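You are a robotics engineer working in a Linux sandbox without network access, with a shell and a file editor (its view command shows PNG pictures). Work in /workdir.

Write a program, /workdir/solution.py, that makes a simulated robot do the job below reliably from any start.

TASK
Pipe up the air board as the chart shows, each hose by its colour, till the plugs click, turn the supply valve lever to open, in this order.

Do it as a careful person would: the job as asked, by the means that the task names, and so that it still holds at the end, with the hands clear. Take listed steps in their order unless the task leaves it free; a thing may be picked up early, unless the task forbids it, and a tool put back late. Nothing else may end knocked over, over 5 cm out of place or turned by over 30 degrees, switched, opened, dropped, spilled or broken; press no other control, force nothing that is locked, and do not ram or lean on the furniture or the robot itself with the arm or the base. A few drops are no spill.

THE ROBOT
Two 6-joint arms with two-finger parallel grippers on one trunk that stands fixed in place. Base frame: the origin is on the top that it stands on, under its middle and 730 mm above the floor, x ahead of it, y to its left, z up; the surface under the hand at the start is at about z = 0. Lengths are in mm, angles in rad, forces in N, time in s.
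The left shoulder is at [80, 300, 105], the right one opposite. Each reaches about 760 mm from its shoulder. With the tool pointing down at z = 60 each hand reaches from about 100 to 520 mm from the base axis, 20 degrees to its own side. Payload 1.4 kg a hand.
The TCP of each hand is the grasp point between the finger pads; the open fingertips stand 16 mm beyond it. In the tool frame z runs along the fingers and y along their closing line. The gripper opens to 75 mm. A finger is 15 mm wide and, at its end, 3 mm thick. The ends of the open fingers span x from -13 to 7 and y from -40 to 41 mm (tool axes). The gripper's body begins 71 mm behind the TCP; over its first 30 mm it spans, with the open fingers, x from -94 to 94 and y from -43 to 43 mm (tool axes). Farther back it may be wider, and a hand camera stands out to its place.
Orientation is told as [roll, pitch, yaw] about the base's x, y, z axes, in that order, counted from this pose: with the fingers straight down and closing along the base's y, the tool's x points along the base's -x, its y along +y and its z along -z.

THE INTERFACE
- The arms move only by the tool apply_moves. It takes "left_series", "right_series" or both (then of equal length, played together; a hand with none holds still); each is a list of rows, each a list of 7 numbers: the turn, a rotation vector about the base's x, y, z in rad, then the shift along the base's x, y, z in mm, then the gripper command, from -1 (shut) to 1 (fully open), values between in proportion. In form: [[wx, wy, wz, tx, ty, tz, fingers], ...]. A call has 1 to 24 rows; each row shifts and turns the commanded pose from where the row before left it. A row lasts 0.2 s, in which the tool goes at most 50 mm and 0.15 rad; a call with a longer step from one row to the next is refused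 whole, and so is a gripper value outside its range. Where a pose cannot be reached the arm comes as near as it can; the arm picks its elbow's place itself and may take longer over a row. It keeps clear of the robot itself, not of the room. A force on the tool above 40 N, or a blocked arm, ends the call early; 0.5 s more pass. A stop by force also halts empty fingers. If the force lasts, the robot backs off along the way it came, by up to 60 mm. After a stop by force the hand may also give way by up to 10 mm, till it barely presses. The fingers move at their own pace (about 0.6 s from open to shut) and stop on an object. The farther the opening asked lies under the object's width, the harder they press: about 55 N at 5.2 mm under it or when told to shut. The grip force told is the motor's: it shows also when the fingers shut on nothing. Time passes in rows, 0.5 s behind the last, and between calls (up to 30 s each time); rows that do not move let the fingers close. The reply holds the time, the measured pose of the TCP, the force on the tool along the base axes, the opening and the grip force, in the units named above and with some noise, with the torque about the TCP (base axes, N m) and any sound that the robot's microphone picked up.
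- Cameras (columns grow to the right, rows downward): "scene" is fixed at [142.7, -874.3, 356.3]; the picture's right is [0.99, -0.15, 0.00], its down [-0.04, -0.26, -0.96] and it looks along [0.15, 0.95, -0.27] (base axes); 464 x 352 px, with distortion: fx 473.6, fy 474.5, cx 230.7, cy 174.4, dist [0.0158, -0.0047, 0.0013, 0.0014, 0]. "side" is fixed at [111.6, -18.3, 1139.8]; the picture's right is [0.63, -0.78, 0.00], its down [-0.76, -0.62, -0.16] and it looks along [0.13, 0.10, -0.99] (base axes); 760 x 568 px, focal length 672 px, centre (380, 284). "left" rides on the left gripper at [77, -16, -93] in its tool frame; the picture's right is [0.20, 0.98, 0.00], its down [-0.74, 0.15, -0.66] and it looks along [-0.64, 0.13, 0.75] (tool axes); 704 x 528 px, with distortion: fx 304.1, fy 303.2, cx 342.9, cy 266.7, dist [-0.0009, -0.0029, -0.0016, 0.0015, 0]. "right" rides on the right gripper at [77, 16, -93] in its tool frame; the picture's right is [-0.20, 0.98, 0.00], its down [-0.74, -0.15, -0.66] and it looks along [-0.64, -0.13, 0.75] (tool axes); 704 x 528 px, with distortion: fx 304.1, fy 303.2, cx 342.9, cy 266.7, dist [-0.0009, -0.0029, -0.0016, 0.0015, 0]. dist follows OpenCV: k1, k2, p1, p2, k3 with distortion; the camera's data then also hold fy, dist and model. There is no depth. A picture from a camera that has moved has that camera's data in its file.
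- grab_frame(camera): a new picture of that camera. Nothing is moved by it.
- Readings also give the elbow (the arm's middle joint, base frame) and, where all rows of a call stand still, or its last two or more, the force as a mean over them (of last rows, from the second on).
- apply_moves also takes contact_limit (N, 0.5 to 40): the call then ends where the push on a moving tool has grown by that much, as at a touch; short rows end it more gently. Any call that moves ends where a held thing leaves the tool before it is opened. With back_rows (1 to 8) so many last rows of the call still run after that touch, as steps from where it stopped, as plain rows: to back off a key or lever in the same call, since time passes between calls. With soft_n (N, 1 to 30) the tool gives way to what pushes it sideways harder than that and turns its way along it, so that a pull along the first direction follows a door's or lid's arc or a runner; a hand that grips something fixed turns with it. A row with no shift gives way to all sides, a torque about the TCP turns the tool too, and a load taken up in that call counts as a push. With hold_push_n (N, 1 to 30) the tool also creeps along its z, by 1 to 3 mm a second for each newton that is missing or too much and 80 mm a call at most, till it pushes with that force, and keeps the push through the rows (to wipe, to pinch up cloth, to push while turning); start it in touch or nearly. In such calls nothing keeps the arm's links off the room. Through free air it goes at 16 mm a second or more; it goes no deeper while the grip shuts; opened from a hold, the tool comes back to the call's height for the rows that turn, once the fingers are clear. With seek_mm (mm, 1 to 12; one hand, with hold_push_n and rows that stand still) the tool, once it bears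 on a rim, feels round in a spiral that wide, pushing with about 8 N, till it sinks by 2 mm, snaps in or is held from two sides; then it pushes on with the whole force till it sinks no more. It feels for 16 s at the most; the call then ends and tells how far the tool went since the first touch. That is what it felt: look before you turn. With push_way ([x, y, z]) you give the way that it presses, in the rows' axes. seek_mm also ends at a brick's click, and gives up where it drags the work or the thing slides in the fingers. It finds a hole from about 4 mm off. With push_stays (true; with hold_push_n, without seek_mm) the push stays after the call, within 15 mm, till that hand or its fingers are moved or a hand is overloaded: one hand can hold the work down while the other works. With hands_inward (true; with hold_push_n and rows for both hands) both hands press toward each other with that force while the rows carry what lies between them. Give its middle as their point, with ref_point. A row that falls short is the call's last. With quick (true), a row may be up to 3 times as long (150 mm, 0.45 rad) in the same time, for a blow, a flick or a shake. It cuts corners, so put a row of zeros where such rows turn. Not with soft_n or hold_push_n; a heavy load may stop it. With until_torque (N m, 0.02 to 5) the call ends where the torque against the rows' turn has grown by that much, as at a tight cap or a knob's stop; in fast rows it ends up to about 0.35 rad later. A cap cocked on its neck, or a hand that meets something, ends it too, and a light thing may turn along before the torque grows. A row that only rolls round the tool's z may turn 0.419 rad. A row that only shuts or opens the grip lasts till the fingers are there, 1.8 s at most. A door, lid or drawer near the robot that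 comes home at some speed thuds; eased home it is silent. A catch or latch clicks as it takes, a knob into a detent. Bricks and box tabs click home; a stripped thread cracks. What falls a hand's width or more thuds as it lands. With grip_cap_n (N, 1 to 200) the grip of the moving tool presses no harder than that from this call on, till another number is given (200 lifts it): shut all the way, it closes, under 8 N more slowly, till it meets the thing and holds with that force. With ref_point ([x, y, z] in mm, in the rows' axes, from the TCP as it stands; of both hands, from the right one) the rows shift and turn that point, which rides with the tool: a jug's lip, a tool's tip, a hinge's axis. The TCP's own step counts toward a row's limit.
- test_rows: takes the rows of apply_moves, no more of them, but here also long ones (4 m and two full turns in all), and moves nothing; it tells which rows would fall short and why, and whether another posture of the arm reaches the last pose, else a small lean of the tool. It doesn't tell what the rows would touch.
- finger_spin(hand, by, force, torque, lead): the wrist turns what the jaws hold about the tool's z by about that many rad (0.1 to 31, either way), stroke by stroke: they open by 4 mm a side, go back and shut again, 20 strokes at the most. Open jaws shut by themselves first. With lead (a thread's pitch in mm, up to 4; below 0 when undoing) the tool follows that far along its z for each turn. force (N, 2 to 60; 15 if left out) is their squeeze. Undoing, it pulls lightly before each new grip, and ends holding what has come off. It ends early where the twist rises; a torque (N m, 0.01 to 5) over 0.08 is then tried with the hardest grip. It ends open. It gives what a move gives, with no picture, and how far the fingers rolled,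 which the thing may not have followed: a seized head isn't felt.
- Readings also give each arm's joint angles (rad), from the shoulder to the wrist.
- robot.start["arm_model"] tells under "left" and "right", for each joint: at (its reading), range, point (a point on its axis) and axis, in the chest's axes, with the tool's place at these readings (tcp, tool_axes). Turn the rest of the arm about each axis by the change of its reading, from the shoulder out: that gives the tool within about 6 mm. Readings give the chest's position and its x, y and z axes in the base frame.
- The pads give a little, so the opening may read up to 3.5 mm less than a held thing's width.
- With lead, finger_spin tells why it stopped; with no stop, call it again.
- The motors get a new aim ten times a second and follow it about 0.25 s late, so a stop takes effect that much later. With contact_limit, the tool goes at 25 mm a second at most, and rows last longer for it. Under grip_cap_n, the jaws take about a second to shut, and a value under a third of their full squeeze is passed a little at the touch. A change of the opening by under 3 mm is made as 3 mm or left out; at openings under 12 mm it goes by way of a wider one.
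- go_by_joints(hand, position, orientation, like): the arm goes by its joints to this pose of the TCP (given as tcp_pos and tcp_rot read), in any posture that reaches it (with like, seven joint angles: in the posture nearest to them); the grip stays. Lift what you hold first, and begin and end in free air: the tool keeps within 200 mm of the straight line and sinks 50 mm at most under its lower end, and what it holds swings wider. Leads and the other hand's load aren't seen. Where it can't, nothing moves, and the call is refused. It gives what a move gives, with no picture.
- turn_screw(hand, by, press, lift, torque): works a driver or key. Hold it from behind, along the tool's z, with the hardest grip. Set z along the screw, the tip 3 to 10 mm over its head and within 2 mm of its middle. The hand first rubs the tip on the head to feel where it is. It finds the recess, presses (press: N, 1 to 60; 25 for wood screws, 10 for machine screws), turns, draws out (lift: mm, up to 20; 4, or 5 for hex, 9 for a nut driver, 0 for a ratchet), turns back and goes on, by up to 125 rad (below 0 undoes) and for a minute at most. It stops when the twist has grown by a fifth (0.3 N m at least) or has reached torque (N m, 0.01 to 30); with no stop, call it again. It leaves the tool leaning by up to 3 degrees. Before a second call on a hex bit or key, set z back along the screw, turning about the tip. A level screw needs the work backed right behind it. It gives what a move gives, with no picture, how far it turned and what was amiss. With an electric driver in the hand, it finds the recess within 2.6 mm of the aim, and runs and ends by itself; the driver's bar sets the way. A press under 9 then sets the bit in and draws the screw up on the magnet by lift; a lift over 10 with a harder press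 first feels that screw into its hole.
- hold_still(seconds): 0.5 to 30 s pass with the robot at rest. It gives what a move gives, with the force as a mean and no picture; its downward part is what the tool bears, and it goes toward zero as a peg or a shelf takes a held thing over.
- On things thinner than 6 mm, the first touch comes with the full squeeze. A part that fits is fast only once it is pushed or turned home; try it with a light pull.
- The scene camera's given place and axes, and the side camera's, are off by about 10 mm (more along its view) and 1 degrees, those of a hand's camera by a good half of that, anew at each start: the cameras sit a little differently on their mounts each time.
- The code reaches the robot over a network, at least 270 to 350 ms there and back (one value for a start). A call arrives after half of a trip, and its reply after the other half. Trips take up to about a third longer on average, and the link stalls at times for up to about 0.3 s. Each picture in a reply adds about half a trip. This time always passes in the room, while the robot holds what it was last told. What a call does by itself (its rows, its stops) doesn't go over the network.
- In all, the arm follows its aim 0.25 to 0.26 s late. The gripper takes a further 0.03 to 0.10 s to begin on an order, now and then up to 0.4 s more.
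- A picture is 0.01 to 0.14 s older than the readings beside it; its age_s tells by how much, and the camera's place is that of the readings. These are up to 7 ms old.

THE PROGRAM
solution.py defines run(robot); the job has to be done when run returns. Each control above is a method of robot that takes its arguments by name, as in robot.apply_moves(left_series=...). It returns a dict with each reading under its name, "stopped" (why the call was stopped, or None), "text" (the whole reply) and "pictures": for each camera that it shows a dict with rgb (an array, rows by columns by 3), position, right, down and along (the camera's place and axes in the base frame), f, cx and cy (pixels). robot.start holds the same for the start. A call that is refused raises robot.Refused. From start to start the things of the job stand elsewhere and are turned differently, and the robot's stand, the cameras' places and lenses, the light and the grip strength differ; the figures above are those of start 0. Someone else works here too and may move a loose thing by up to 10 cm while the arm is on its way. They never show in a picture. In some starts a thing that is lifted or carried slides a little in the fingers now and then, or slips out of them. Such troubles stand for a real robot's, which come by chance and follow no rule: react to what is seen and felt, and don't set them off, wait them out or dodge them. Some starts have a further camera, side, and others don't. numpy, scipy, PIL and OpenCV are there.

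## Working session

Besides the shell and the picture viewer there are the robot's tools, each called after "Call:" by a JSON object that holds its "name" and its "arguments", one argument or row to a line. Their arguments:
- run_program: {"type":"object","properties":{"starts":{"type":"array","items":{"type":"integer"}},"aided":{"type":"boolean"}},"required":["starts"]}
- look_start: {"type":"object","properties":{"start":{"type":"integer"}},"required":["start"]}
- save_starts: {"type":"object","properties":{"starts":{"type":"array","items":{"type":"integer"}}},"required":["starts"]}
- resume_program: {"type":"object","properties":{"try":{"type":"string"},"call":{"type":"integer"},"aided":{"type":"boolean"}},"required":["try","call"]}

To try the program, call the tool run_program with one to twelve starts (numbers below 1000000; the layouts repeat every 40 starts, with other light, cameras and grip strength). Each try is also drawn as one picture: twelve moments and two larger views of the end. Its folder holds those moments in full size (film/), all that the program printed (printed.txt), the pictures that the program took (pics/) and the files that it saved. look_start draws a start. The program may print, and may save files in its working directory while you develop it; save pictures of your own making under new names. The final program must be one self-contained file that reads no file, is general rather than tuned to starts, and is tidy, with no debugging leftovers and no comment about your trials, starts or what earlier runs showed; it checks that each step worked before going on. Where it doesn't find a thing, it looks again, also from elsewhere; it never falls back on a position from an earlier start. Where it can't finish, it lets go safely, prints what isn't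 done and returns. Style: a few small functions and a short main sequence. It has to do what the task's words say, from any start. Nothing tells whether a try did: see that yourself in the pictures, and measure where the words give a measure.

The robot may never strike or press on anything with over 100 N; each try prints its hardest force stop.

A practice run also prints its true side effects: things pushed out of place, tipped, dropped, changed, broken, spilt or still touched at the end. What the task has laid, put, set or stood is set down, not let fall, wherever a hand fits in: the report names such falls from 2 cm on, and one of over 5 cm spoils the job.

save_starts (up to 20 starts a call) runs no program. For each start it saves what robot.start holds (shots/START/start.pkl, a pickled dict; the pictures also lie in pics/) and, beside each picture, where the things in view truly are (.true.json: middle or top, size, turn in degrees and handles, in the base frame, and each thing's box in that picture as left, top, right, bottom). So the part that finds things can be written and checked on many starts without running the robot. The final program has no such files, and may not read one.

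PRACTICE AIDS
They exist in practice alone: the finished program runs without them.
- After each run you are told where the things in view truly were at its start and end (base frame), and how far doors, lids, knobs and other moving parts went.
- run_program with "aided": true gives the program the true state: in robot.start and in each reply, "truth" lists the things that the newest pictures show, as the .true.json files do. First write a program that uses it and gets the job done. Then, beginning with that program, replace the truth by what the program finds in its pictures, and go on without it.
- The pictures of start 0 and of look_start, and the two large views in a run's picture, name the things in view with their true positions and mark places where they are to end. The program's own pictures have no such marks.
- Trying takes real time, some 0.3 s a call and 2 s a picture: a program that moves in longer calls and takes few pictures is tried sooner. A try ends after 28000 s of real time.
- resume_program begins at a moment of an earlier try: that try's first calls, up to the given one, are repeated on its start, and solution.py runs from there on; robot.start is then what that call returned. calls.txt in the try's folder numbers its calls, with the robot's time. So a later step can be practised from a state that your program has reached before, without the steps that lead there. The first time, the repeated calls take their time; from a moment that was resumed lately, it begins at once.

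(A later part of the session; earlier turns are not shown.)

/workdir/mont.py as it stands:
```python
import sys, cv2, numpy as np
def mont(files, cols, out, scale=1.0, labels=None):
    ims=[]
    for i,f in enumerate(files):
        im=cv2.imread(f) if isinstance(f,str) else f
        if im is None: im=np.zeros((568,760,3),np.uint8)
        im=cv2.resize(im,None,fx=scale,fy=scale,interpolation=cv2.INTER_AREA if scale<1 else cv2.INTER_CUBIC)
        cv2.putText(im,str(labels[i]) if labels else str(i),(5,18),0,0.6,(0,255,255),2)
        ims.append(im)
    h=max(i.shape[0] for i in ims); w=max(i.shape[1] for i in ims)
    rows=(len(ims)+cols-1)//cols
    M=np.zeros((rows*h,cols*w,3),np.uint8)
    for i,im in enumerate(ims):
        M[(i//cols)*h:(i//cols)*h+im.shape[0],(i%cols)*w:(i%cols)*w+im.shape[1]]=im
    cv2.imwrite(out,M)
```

View /workdir/v/a.png

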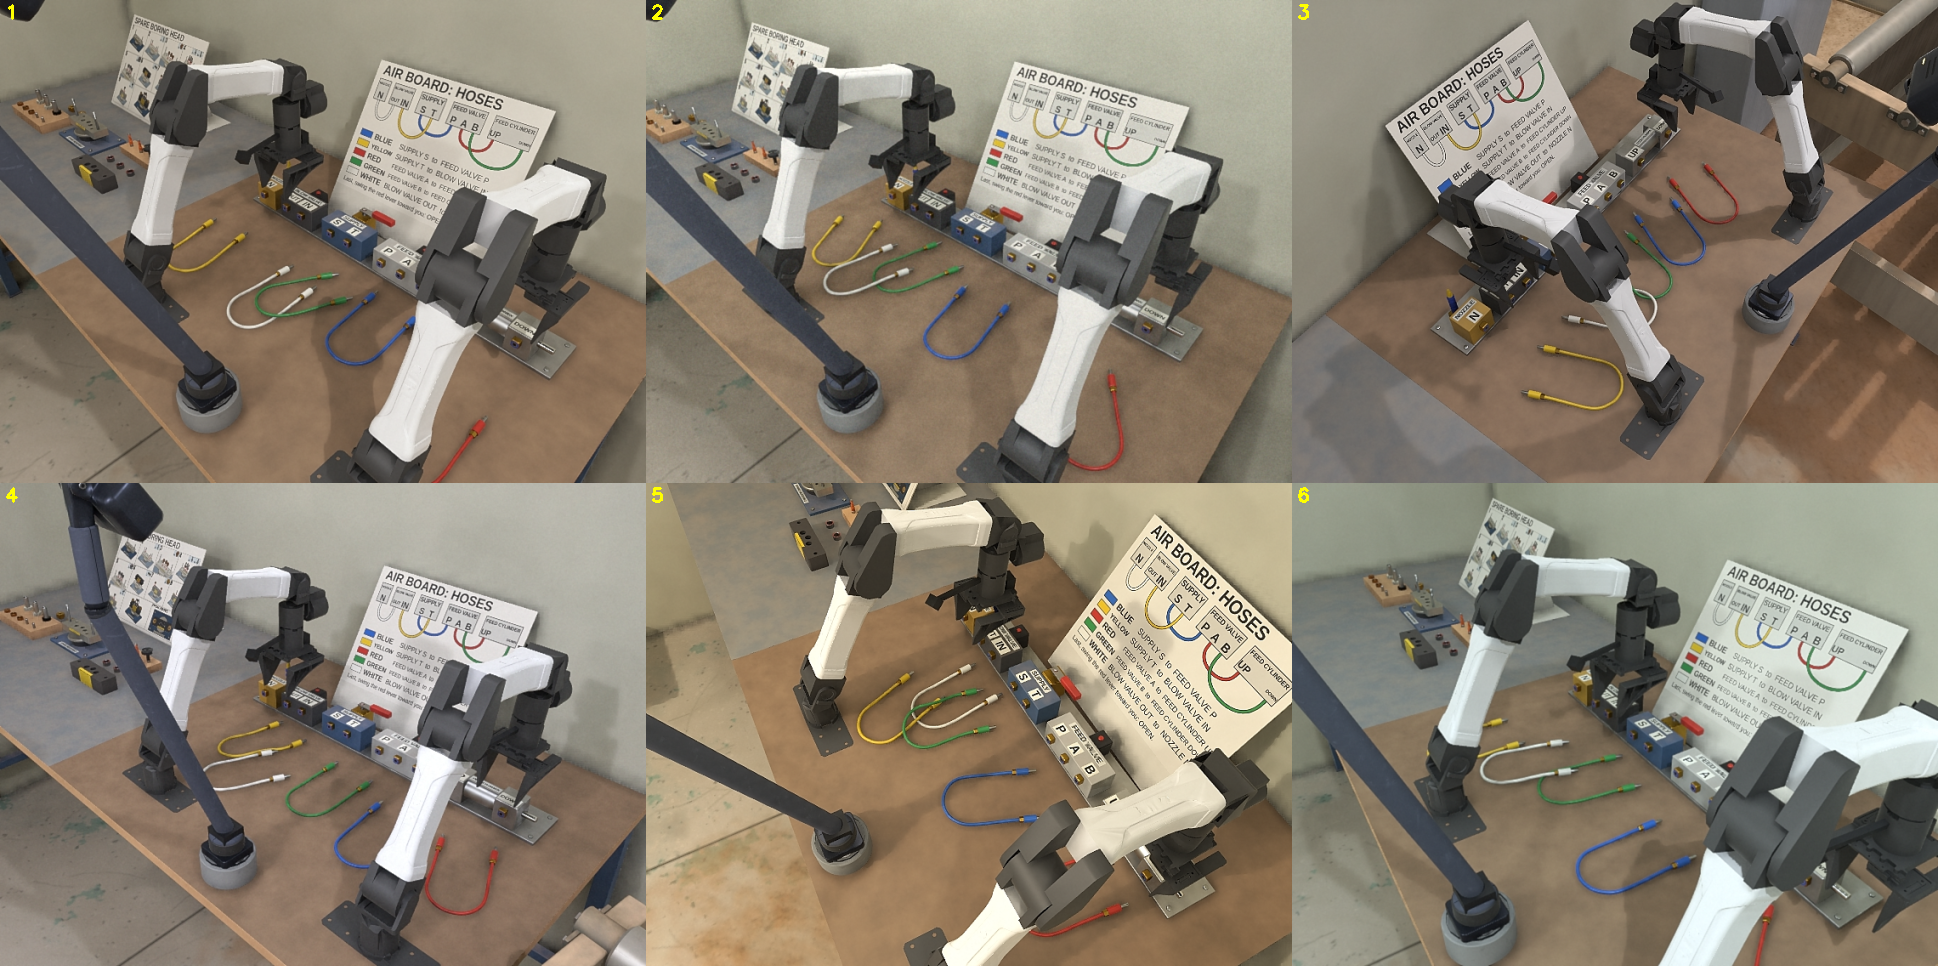

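View /workdir/v/b.png

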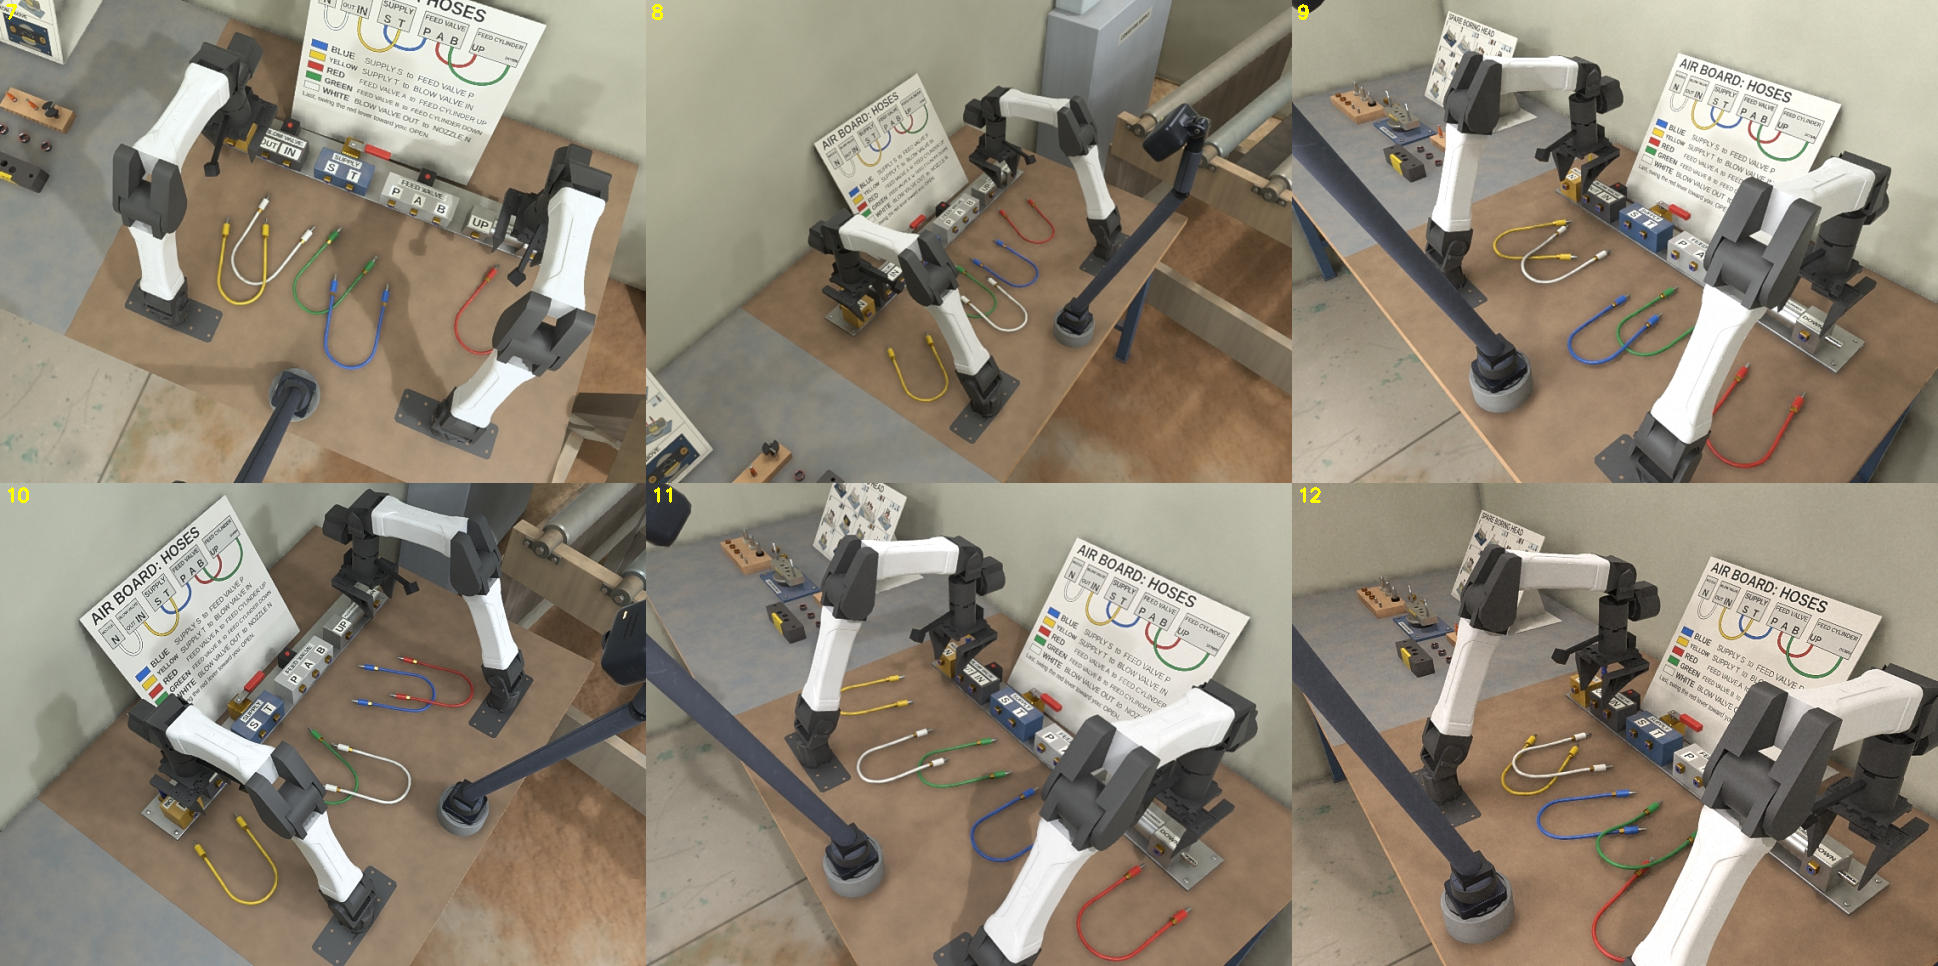

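```bash
cd /workdir; cat > stats.py <<'E'
import json,pickle,numpy as np
for i in range(40):
    T={}
    for c in ['side','scene','left','right']:
        for t in json.load(open(f'shots/{i}/pics/000_{c}.true.json'))['things']:
            T[(t['name'],tuple(t['centre']))]=t
    s=''
    for (n,c),t in sorted(T.items()):
        if 'lever' in n: s=f"piv{t['pivot']} h{t['handles']} "+s
        elif 'plug' in n: s+=f"{n[0]}({c[0]:.0f},{c[1]:.0f},{c[2]:.0f};{t.get('yaw',0)+90:.0f}) "
        elif 'hose' not in n: s+=n+str(c)
    print(i,s)
E
python3 stats.py; python3 -c "
import pickle
for i in range(0,40,3):
    d=pickle.load(open(f'shots/{i}/start.pkl','rb'))
    print(i,d['left_tcp_pos'],d['right_tcp_pos'],d['chest position'],[(c,p['position'].round().tolist(),p['f'],p['rgb'].shape[:2]) for c,p in d['pictures'].items() if c!='right'])
"
python3 -c "
from mont import *
mont([f'shots/{i}/pics/000_side.png' for i in range(13,40)],6,'v/a.png',0.43,list(range(13,40)))
mont([f'shots/{i}/pics/000_scene.png' for i in range(0,16)],4,'v/b.png',1,list(range(0,16)))
"
```

```text
0 piv[516.0, 130.0, 78.0] h[[516.0, 72.0, 83.0]] b(258,-82,7;-25) b(294,-2,7;-30) g(361,76,7;5) g(373,-24,7;6) r(299,-198,7;-35) r(356,-116,7;-35) w(374,265,7;6) w(385,166,7;7) y(263,182,7;-13) y(288,287,7;-8) 
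1 piv[516.0, 130.0, 78.0] h[[516.0, 72.0, 83.0]] b(374,-16,7;3) b(380,-116,7;3) g(326,18,7;-23) g(361,90,7;-32) r(268,-231,7;3) r(273,-331,7;3) w(296,82,7;3) w(309,167,7;-4) y(296,424,7;10) y(314,326,7;10) 
2 piv[516.0, 130.0, 78.0] h[[516.0, 72.0, 83.0]] b(318,47,7;10) b(335,-51,7;10) g(359,104,7;-18) g(390,200,7;-18) r(261,-214,7;37) r(321,-294,7;37) w(283,180,7;-15) w(317,270,7;-15) y(311,442,7;24) y(360,355,7;24) 
3 piv[516.0, 130.0, 78.0] h[[516.0, 72.0, 83.0]] b(312,-141,7;-27) b(357,-51,7;-27) g(341,0,7;-13) g(353,50,7;-36) r(310,-286,7;-26) r(354,-195,7;-26) w(317,247,7;23) w(347,162,7;27) y(277,423,7;22) y(314,330,7;22) 
4 piv[516.0, 130.0, 78.0] h[[516.0, 72.0, 83.0]] b(316,-80,7;4) b(323,-180,7;4) g(355,-18,7;0) g(356,82,7;-1) r(320,-236,7;23) r(359,-328,7;23) w(249,131,7;-27) w(295,220,7;-27) y(370,199,7;-11) y(389,297,7;-11) 
5 piv[516.0, 130.0, 78.0] h[[516.0, 72.0, 83.0]] b(329,-105,7;-22) b(366,-12,7;-22) g(344,110,7;-12) g(366,208,7;-12) r(370,-312,7;-7) r(381,-212,7;-7) w(384,271,7;7) w(396,172,7;7) y(253,308,7;19) y(286,216,7;21) 
6 piv[516.0, 230.0, 78.0] h[[516.0, 172.0, 83.0]] b(330,-43,7;-3) b(335,57,7;-3) g(361,160,7;-12) g(383,257,7;-12) r(317,-106,7;35) r(374,-188,7;35) w(284,265,7;-19) w(317,359,7;-19) y(237,399,7;-4) y(244,499,7;-4) 
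7 piv[516.0, 80.0, 78.0] h[[516.0, 22.0, 83.0]] b(234,9,7;13) b(255,-98,7;9) g(303,-45,7;-19) g(335,49,7;-19) r(353,-386,7;-18) r(384,-291,7;-19) w(315,103,7;-16) w(345,218,7;-8) y(262,271,7;16) y(292,191,7;22) 
8 piv[516.0, 30.0, 78.0] h[[516.0, -28.0, 83.0]] b(324,-152,7;-6) b(334,-52,7;-6) g(355,-4,7;-9) g(371,95,7;-9) r(344,-353,7;-26) r(388,-263,7;-26) w(259,-17,7;-13) w(282,77,7;-13) y(279,233,7;-31) y(330,319,7;-31) 
9 piv[516.0, 130.0, 78.0] h[[516.0, 72.0, 83.0]] b(287,16,7;0) b(295,-66,7;8) g(368,-132,7;-3) g(374,-32,7;-3) r(320,-256,7;10) r(337,-354,7;10) w(344,282,7;14) w(353,150,7;0) y(291,196,7;-43) y(363,306,7;-30) 
10 piv[516.0, 80.0, 78.0] h[[516.0, 22.0, 83.0]] b(319,-108,7;25) b(361,-199,7;25) g(356,21,7;-12) g(376,119,7;-12) r(256,-172,7;22) r(297,-271,7;18) w(254,110,7;19) w(288,15,7;18) y(360,279,7;-17) y(389,374,7;-17) 
11 piv[516.0, 130.0, 78.0] h[[516.0, 72.0, 83.0]] b(357,-144,7;-2) b(361,-44,7;-2) g(345,28,7;-21) g(381,121,7;-21) r(392,-387,7;-2) r(395,-287,7;-2) w(261,131,7;-9) w(282,227,7;-10) y(299,338,7;-19) y(331,433,7;-19) 
12 piv[516.0, 180.0, 78.0] h[[516.0, 122.0, 83.0]] b(288,10,7;-27) b(334,99,7;-28) g(354,36,7;10) g(371,-62,7;10) r(253,-68,7;17) r(282,-164,7;17) w(343,190,7;-20) w(372,308,7;-9) y(277,356,7;35) y(330,271,7;35) 
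13 piv[516.0, 130.0, 78.0] h[[516.0, 72.0, 83.0]] b(344,-170,7;-6) b(355,-98,7;-22) g(328,92,7;43) g(387,24,6;46) r(369,-246,7;5) r(378,-346,7;5) w(382,144,7;-2) w(389,245,7;-3) y(275,192,7;-40) y(350,303,7;-24) 
14 piv[516.0, 80.0, 78.0] h[[516.0, 22.0, 83.0]] b(301,-88,7;-25) b(355,-38,7;-41) g(349,67,7;8) g(357,-57,7;-4) r(259,-338,7;-26) r(303,-249,7;-26) w(371,187,7;2) w(374,87,7;2) y(251,178,7;-20) y(285,272,7;-20) 
15 piv[516.0, 130.0, 78.0] h[[516.0, 72.0, 83.0]] b(326,-20,7;16) b(359,-109,7;17) g(368,-92,7;-12) g(384,1,7;-16) r(380,-302,7;-5) r(390,-203,7;-6) w(259,174,7;19) w(291,80,7;19) y(284,406,7;4) y(290,306,7;4) 
16 piv[516.0, 130.0, 78.0] h[[516.0, 72.0, 83.0]] b(364,-157,7;-19) b(399,-62,7;-20) g(363,-81,7;-2) g(370,-11,7;-15) r(258,-305,7;-19) r(291,-211,7;-19) w(269,156,7;11) w(288,58,7;11) y(276,247,7;-11) y(294,345,7;-11) 
17 piv[516.0, 130.0, 78.0] h[[516.0, 72.0, 83.0]] b(392,-12,7;3) b(397,-112,7;3) g(300,5,7;-7) g(325,101,7;-8) r(272,-95,8;5) r(281,-192,7;7) w(314,246,7;-3) w(322,147,7;-2) y(362,311,7;-13) y(383,408,7;-13) 
18 piv[516.0, 180.0, 78.0] h[[516.0, 122.0, 83.0]] b(392,50,7;1) b(394,-50,7;1) g(364,227,7;11) g(383,131,7;11) r(371,-290,7;25) w(310,190,7;14) w(334,92,7;14) y(340,502,7;9) y(356,403,7;9) 
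19 piv[516.0, 130.0, 78.0] h[[516.0, 72.0, 83.0]] b(293,-167,7;-3) b(295,-70,7;-4) g(347,-112,7;-24) g(388,-20,7;-24) r(315,-258,7;22) r(352,-351,7;22) w(268,124,7;-9) w(285,223,7;-10) y(355,415,7;10) y(374,317,7;11) 
20 piv[516.0, 130.0, 78.0] h[[516.0, 72.0, 83.0]] b(375,-142,7;-7) b(386,-42,7;-8) g(350,-93,7;-14) g(372,-3,7;-16) r(311,-247,7;7) r(324,-346,7;7) w(228,142,7;18) w(259,47,7;18) y(328,379,7;-35) y(386,460,7;-35) 
21 piv[516.0, 130.0, 78.0] h[[516.0, 72.0, 83.0]] b(376,-134,7;-2) b(380,-34,7;-2) g(343,135,7;6) g(354,36,7;6) r(275,-333,7;-6) r(286,-234,7;-6) w(384,330,7;1) w(386,230,7;1) y(266,334,7;6) y(277,235,7;6) 
22 piv[516.0, 130.0, 78.0] h[[516.0, 72.0, 83.0]] b(268,-131,7;-31) b(320,-45,7;-31) g(360,105,7;-18) g(392,200,7;-19) r(312,-271,7;40) r(376,-348,7;40) w(296,260,7;7) w(311,172,7;12) y(352,325,7;-6) y(363,424,7;-6) 
23 piv[516.0, 130.0, 78.0] h[[516.0, 72.0, 83.0]] b(340,-164,7;-21) b(376,-71,7;-21) g(361,25,7;-8) g(379,124,7;-9) r(263,-213,7;33) r(318,-296,7;33) w(321,170,7;0) w(334,84,7;7) y(295,393,7;29) y(344,306,7;29) 
24 piv[516.0, 130.0, 78.0] h[[516.0, 72.0, 83.0]] b(269,58,7;17) b(297,-31,7;20) g(367,-20,7;-2) g(370,80,7;-2) r(394,-210,7;0) r(394,-110,7;0) w(360,150,7;-18) w(391,245,7;-18) y(322,444,7;22) y(359,351,7;22) 
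25 piv[516.0, 130.0, 78.0] h[[516.0, 72.0, 83.0]] b(263,-61,7;28) b(309,-149,7;28) g(322,70,7;13) g(344,-28,7;12) r(252,-215,7;23) r(290,-307,7;23) w(231,53,7;-24) w(274,145,7;-23) y(377,232,7;-5) y(387,331,7;-5) 
26 piv[516.0, 130.0, 78.0] h[[516.0, 72.0, 83.0]] b(349,-44,7;20) b(373,-90,7;43) g(362,8,7;-1) g(369,98,7;-5) r(366,-244,7;-7) r(383,-195,7;-30) w(276,135,7;34) w(323,68,7;43) y(261,219,7;-23) y(300,312,7;-23) 
27 piv[516.0, 130.0, 78.0] h[[516.0, 72.0, 83.0]] b(349,-174,7;-5) b(352,-83,7;-10) g(312,-9,7;-31) g(364,76,7;-31) r(354,-243,7;-7) r(364,-144,7;-7) w(321,202,7;-19) w(354,297,7;-20) y(254,302,7;-20) y(291,398,7;-18) 
28 piv[516.0, 130.0, 78.0] h[[516.0, 72.0, 83.0]] b(317,-76,7;-30) b(369,9,7;-30) g(341,200,7;10) g(359,101,7;10) r(232,-312,7;-36) r(291,-232,7;-37) w(262,131,7;9) w(270,1,7;-5) y(298,328,7;-4) y(304,428,7;-4) 
29 piv[516.0, 130.0, 78.0] h[[516.0, 72.0, 83.0]] b(351,-108,7;-9) b(368,-9,7;-9) g(394,139,7;3) g(399,39,7;1) r(308,-198,7;24) r(349,-289,7;24) w(207,4,8;-43) w(272,196,7;5) y(336,436,7;6) y(347,337,7;6) 
30 piv[516.0, 130.0, 78.0] h[[516.0, 72.0, 83.0]] b(247,68,7;15) b(275,-35,7;11) g(322,125,7;24) g(364,34,7;25) r(376,-288,7;-6) r(388,-188,7;-7) w(338,278,7;20) w(373,184,7;20) y(375,475,7;10) y(392,376,7;10) 
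31 piv[516.0, 30.0, 78.0] h[[516.0, -28.0, 83.0]] b(343,-186,7;23) b(382,-279,7;23) g(379,45,7;10) g(396,-53,7;10) r(345,-328,7;22) r(383,-421,7;22) w(237,-59,7;-25) w(280,32,7;-25) y(241,110,7;-30) y(290,197,7;-30) 
32 piv[516.0, 130.0, 78.0] h[[516.0, 72.0, 83.0]] b(312,-58,7;20) b(349,-145,7;23) g(276,-44,7;-36) g(346,94,7;-11) r(242,-302,7;-39) r(301,-235,7;-44) w(313,160,7;18) w(349,77,7;23) y(245,295,7;20) y(279,201,7;20) 
33 piv[516.0, 130.0, 78.0] h[[516.0, 72.0, 83.0]] b(357,-49,7;20) b(394,-156,7;15) g(312,-120,7;-26) g(353,-5,7;-15) r(292,-329,7;-18) r(323,-234,7;-18) w(322,179,7;-25) w(364,270,7;-25) y(318,341,7;-24) y(359,432,7;-24) 
34 piv[516.0, 130.0, 78.0] h[[516.0, 72.0, 83.0]] b(367,-27,7;12) b(388,-125,7;12) g(379,168,7;5) g(387,68,7;5) r(246,-321,7;-33) r(300,-238,7;-33) w(291,104,7;-30) w(341,226,7;-13) y(246,391,7;32) y(299,307,7;31) 
35 piv[516.0, 180.0, 78.0] h[[516.0, 122.0, 83.0]] b(391,-21,7;1) b(392,-121,7;1) g(310,171,7;15) g(336,74,7;15) r(339,-295,7;-6) r(348,-196,7;-6) w(291,331,7;30) w(339,215,7;18) y(341,252,7;-13) y(365,356,7;-12) 
36 piv[516.0, 180.0, 78.0] h[[516.0, 122.0, 83.0]] b(286,-15,7;36) b(344,-96,7;36) g(284,141,7;35) g(342,59,7;36) r(284,-163,7;15) r(309,-259,7;15) w(369,192,7;-1) w(371,292,7;-1) y(283,453,7;16) y(311,357,7;16) 
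37 piv[516.0, 30.0, 78.0] h[[516.0, -28.0, 83.0]] b(381,-230,7;-8) b(395,-131,7;-8) g(339,78,7;6) g(349,-21,7;6) r(334,-320,7;34) r(390,-402,7;34) w(375,137,7;-8) w(390,236,7;-8) y(224,222,7;26) y(268,132,7;26) 
38 piv[516.0, 130.0, 78.0] h[[516.0, 72.0, 83.0]] b(364,-37,7;6) b(379,-137,7;5) g(352,203,7;1) g(354,103,7;1) r(303,-188,7;-6) r(314,-90,7;-6) w(263,147,7;11) w(285,47,7;10) y(292,296,7;-15) y(319,393,7;-16) 
39 piv[516.0, 130.0, 78.0] h[[516.0, 72.0, 83.0]] b(299,-138,7;-10) b(313,-33,7;-7) g(311,107,7;-6) g(313,9,7;-5) r(349,-219,7;-15) r(375,-122,7;-15) w(310,140,7;-19) w(344,233,7;-19) y(380,212,7;-6) y(387,325,7;2) 
0 [397.3, 294.9, 124.2] [398.7, -295.9, 125.5] [0.0, 0.1, 105.1] [('scene', [143.0, -874.0, 356.0], 473.6, (352, 464)), ('left', [321.0, 281.0, 219.0], 304.1, (528, 704)), ('side', [112.0, -18.0, 1140.0], 672.1, (568, 760))]
3 [397.7, 295.0, 107.9] [396.5, -295.1, 119.2] [0.1, 0.1, 105.0] [('scene', [155.0, 915.0, 503.0], 366.8, (352, 464)), ('left', [321.0, 280.0, 202.0], 304.1, (528, 704)), ('side', [-164.0, 769.0, 1180.0], 780.3, (568, 760))]
6 [397.5, 295.4, 114.3] [395.0, -295.4, 121.0] [0.1, 0.0, 105.1] [('scene', [306.0, 570.0, 1438.0], 473.6, (352, 464)), ('left', [320.0, 280.0, 209.0], 304.1, (528, 704)), ('side', [-149.0, -558.0, 721.0], 711.3, (568, 760))]
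9 [392.5, 295.7, 113.9] [397.4, -295.9, 119.0] [-0.0, -0.1, 105.0] [('scene', [236.0, 927.0, 479.0], 407.2, (352, 464)), ('left', [318.0, 281.0, 210.0], 304.1, (528, 704)), ('side', [-237.0, -538.0, 744.0], 620.4, (568, 760))]
12 [396.7, 295.2, 113.2] [397.8, -296.1, 118.9] [-0.1, 0.0, 105.2] [('scene', [13.0, 937.0, 494.0], 427.9, (352, 464)), ('left', [321.0, 280.0, 208.0], 304.1, (528, 704)), ('side', [-176.0, -584.0, 691.0], 682.2, (568, 760))]
15 [395.8, 295.1, 119.5] [396.9, -295.4, 125.2] [-0.0, 0.1, 104.9] [('scene', [127.0, -872.0, 375.0], 428.4, (352, 464)), ('left', [321.0, 278.0, 214.0], 304.1, (528, 704)), ('side', [-295.0, -512.0, 722.0], 742.9, (568, 760))]
18 [396.1, 295.4, 124.6] [399.1, -295.8, 127.2] [0.0, -0.0, 104.9] [('scene', [-126.0, 907.0, 408.0], 407.4, (352, 464)), ('left', [321.0, 279.0, 219.0], 304.1, (528, 704)), ('side', [-47.0, -357.0, 960.0], 776.3, (568, 760))]
21 [396.6, 295.3, 117.7] [393.9, -296.0, 124.5] [-0.1, -0.1, 105.0] [('scene', [241.0, 922.0, 506.0], 412.0, (352, 464)), ('left', [321.0, 281.0, 212.0], 304.1, (528, 704)), ('side', [-151.0, 567.0, 859.0], 615.0, (568, 760))]
24 [396.8, 295.2, 113.0] [396.8, -294.7, 119.3] [0.0, 0.1, 104.9] [('scene', [-15.0, -804.0, 409.0], 473.6, (352, 464)), ('left', [320.0, 278.0, 207.0], 304.1, (528, 704)), ('side', [100.0, 44.0, 1129.0], 637.5, (568, 760))]
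27 [395.4, 295.5, 117.1] [397.6, -295.2, 119.2] [-0.0, 0.1, 105.1] [('scene', [-76.0, 21.0, 629.0], 212.6, (352, 464)), ('left', [321.0, 279.0, 212.0], 304.1, (528, 704)), ('side', [263.0, -860.0, 472.0], 712.7, (568, 760))]
30 [397.0, 295.2, 111.5] [399.1, -295.1, 118.9] [0.1, -0.1, 105.2] [('scene', [85.0, -829.0, 410.0], 416.9, (352, 464)), ('left', [322.0, 279.0, 206.0], 304.1, (528, 704)), ('side', [-159.0, -667.0, 1184.0], 780.3, (568, 760))]
33 [397.3, 294.8, 112.4] [396.9, -295.6, 119.1] [0.1, -0.2, 105.1] [('scene', [162.0, 917.0, 504.0], 362.2, (352, 464)), ('left', [322.0, 279.0, 207.0], 304.1, (528, 704)), ('side', [-493.0, 904.0, 1441.0], 780.3, (568, 760))]
36 [397.6, 295.3, 112.4] [396.5, -295.2, 119.1] [0.2, -0.1, 105.0] [('scene', [126.0, 972.0, 461.0], 384.2, (352, 464)), ('left', [320.0, 280.0, 207.0], 304.1, (528, 704)), ('side', [-468.0, -648.0, 968.0], 780.3, (568, 760))]
39 [396.2, 295.2, 112.5] [396.9, -295.5, 119.1] [0.0, -0.1, 104.9] [('scene', [212.0, -843.0, 519.0], 424.5, (352, 464)), ('left', [321.0, 281.0, 207.0], 304.1, (528, 704)), ('side', [17.0, -470.0, 961.0], 701.8, (568, 760))]
```

View /workdir/v/a.png

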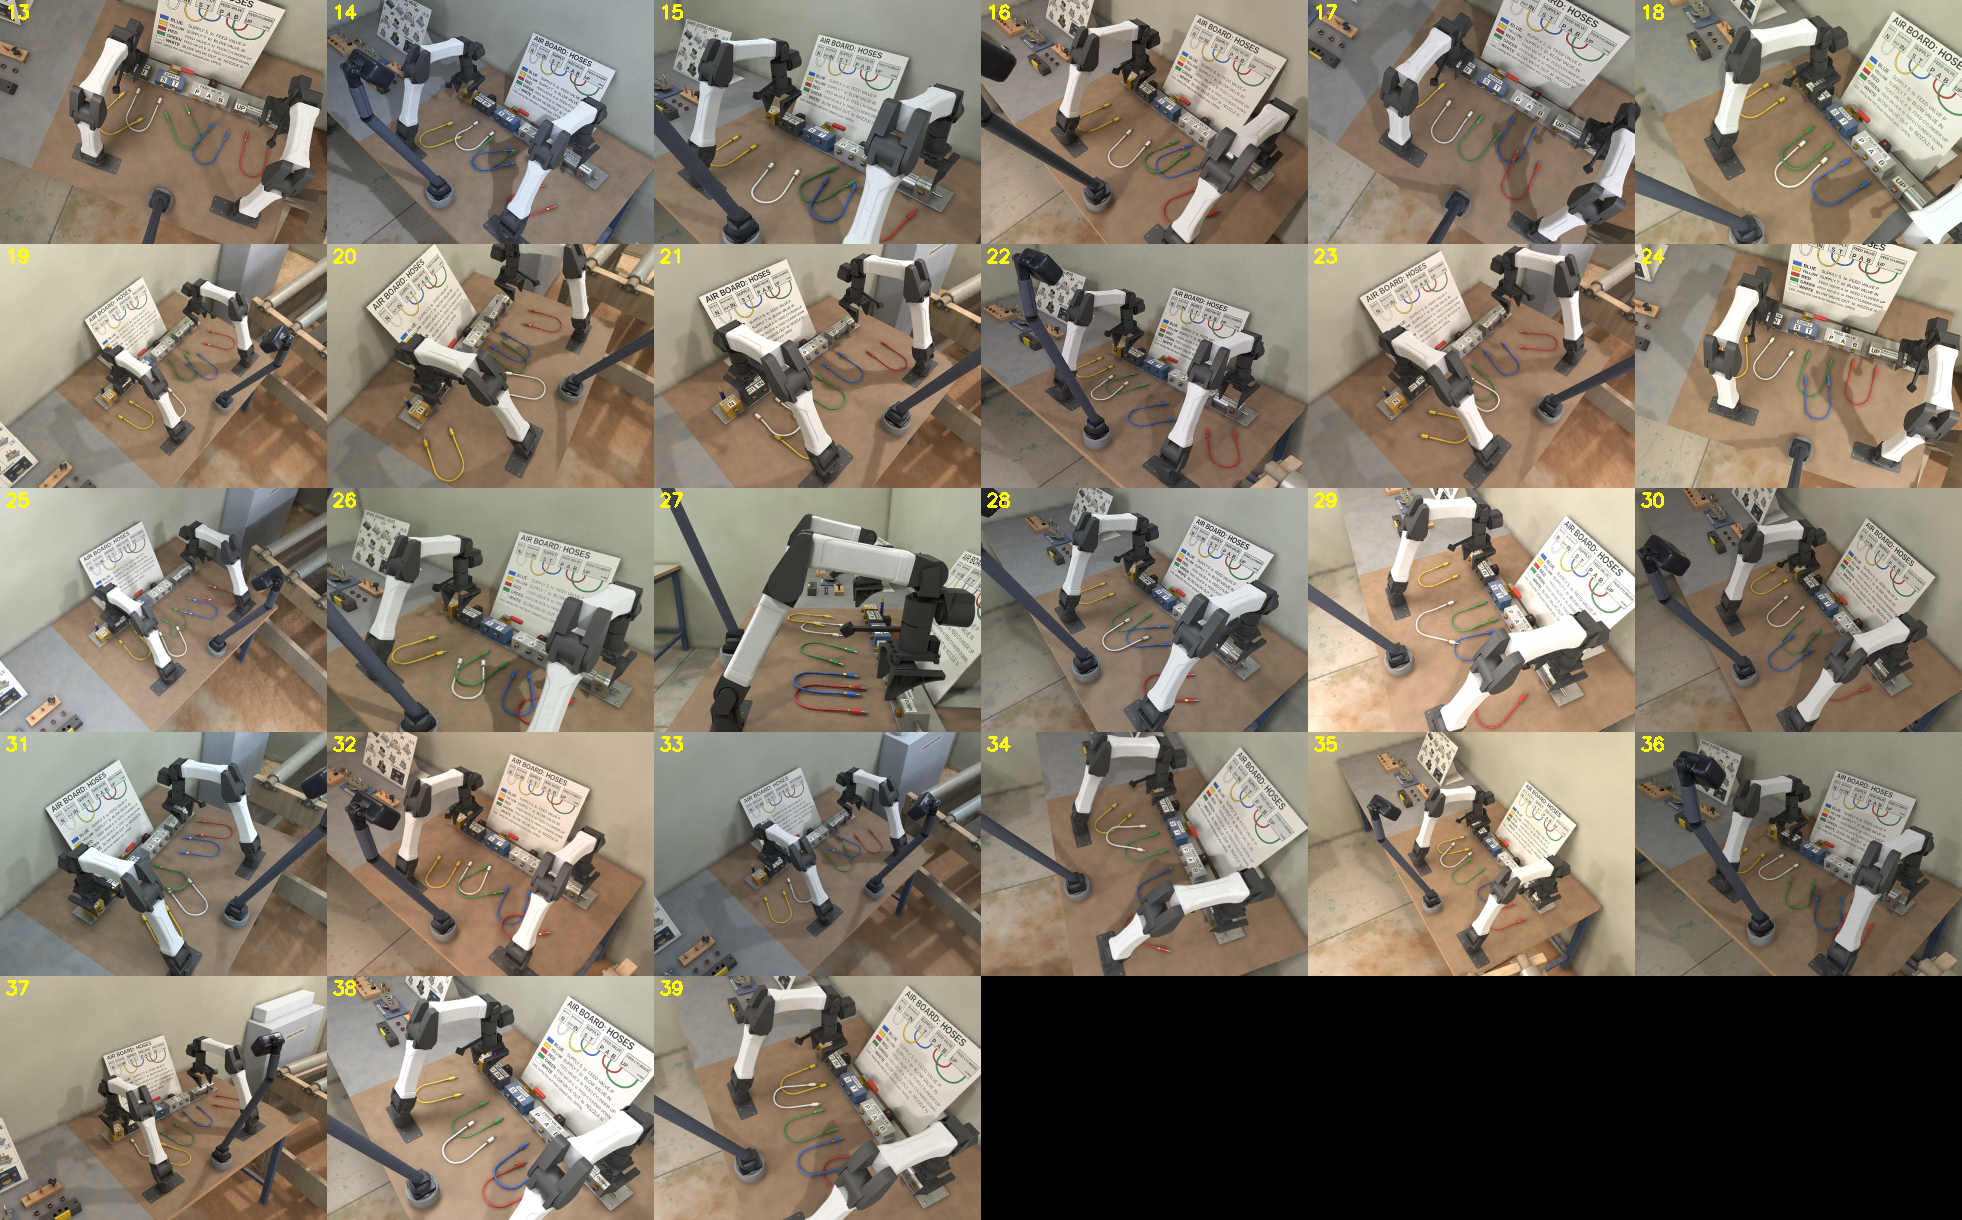

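View /workdir/v/b.png

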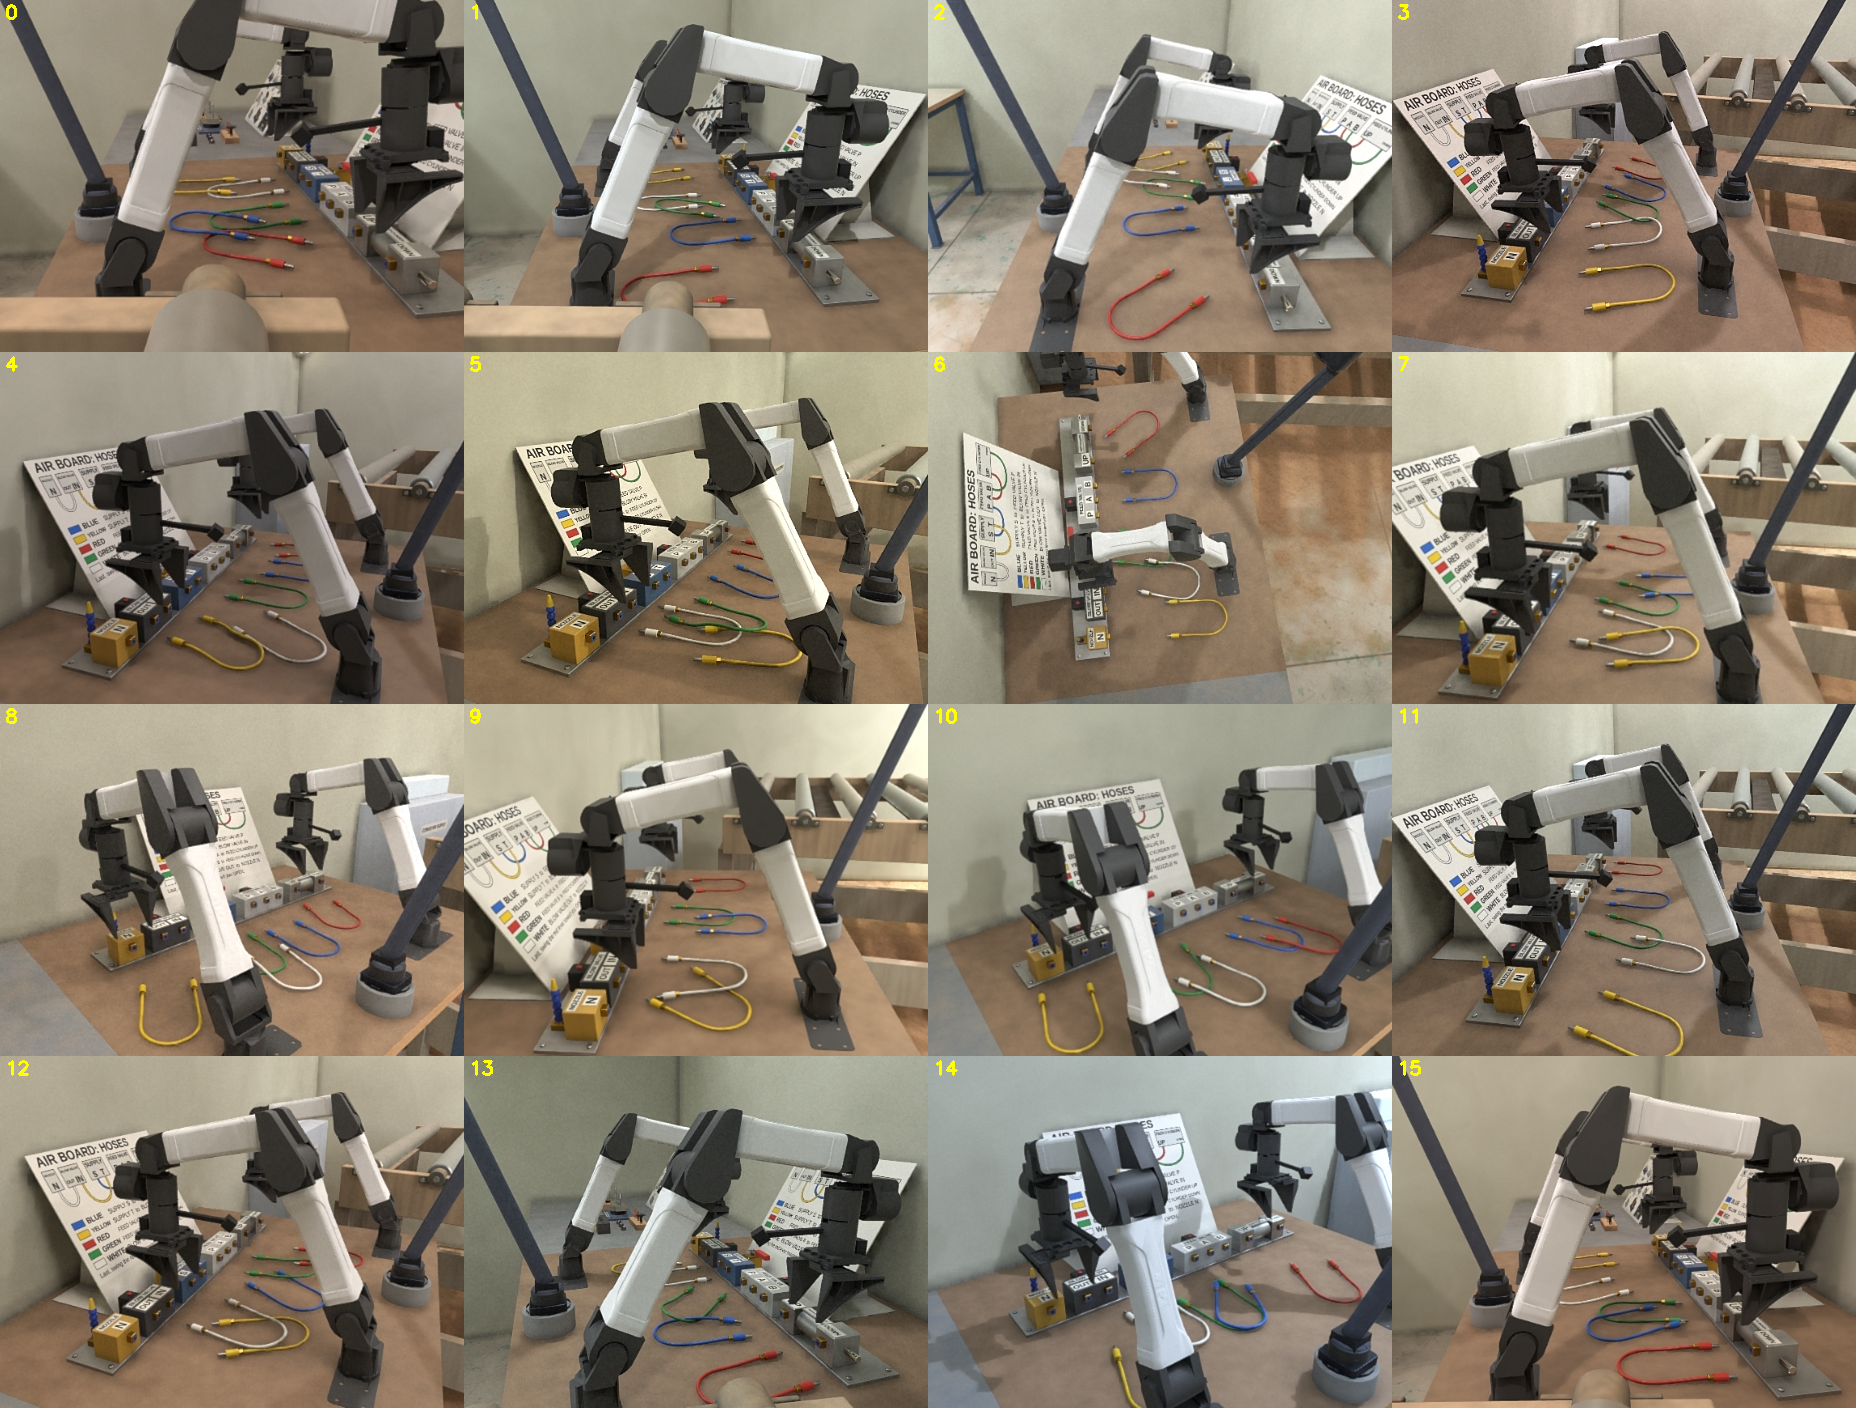

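```bash
cd /workdir; cat > chart.py <<'E'
import cv2,numpy as np
from mont import *
ref=cv2.imread('shots/5/pics/000_side.png')
# chart corners in start 5 side picture
s=cv2.SIFT_create()
def up(i): return cv2.resize(i,None,fx=2,fy=2,interpolation=cv2.INTER_CUBIC)
ref=up(cv2.imread('shots/24/pics/000_side.png'))
ref=up(cv2.imread('shots/11/pics/000_side.png'))
src=np.float32([[506,64],[711,156],[600,345],[420,220]])*2
H0=cv2.getPerspectiveTransform(src,np.float32([[0,0],[400,0],[400,330],[0,330]]))
R=cv2.warpPerspective(ref,H0,(400,330))
m=np.zeros(ref.shape[:2],np.uint8); cv2.fillConvexPoly(m,src.astype(int),255)
k0,d0=s.detectAndCompute(ref,m)
out=[]
for i in range(40):
    best=None
    for c in ['side','scene']:
        im=up(cv2.imread(f'shots/{i}/pics/000_{c}.png'))
        k,d=s.detectAndCompute(im,None)
        mm=[a for a,b in cv2.BFMatcher().knnMatch(d0,d,k=2) if a.distance<0.8*b.distance]
        if len(mm)<6: continue
        H,inl=cv2.findHomography(np.float32([k[a.trainIdx].pt for a in mm]),np.float32([k0[a.queryIdx].pt for a in mm]),cv2.RANSAC,3)
        if H is not None and (best is None or inl.sum()>best[0]): best=(inl.sum(),cv2.warpPerspective(im,H0@H,(400,330)))
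    out.append(best[1] if best else R*0)
mont(out[:20],5,'v/a.png',0.95,list(range(20)));mont(out[20:],5,'v/b.png',0.95,list(range(20,40)))
E
python3 chart.py; python3 -c "
import cv2
im=cv2.imread('shots/0/pics/000_left.png'); cv2.imwrite('v/c.png',cv2.resize(im[0:340,0:520],None,fx=3,fy=3,interpolation=cv2.INTER_CUBIC))"
```

```text
(no output)
```

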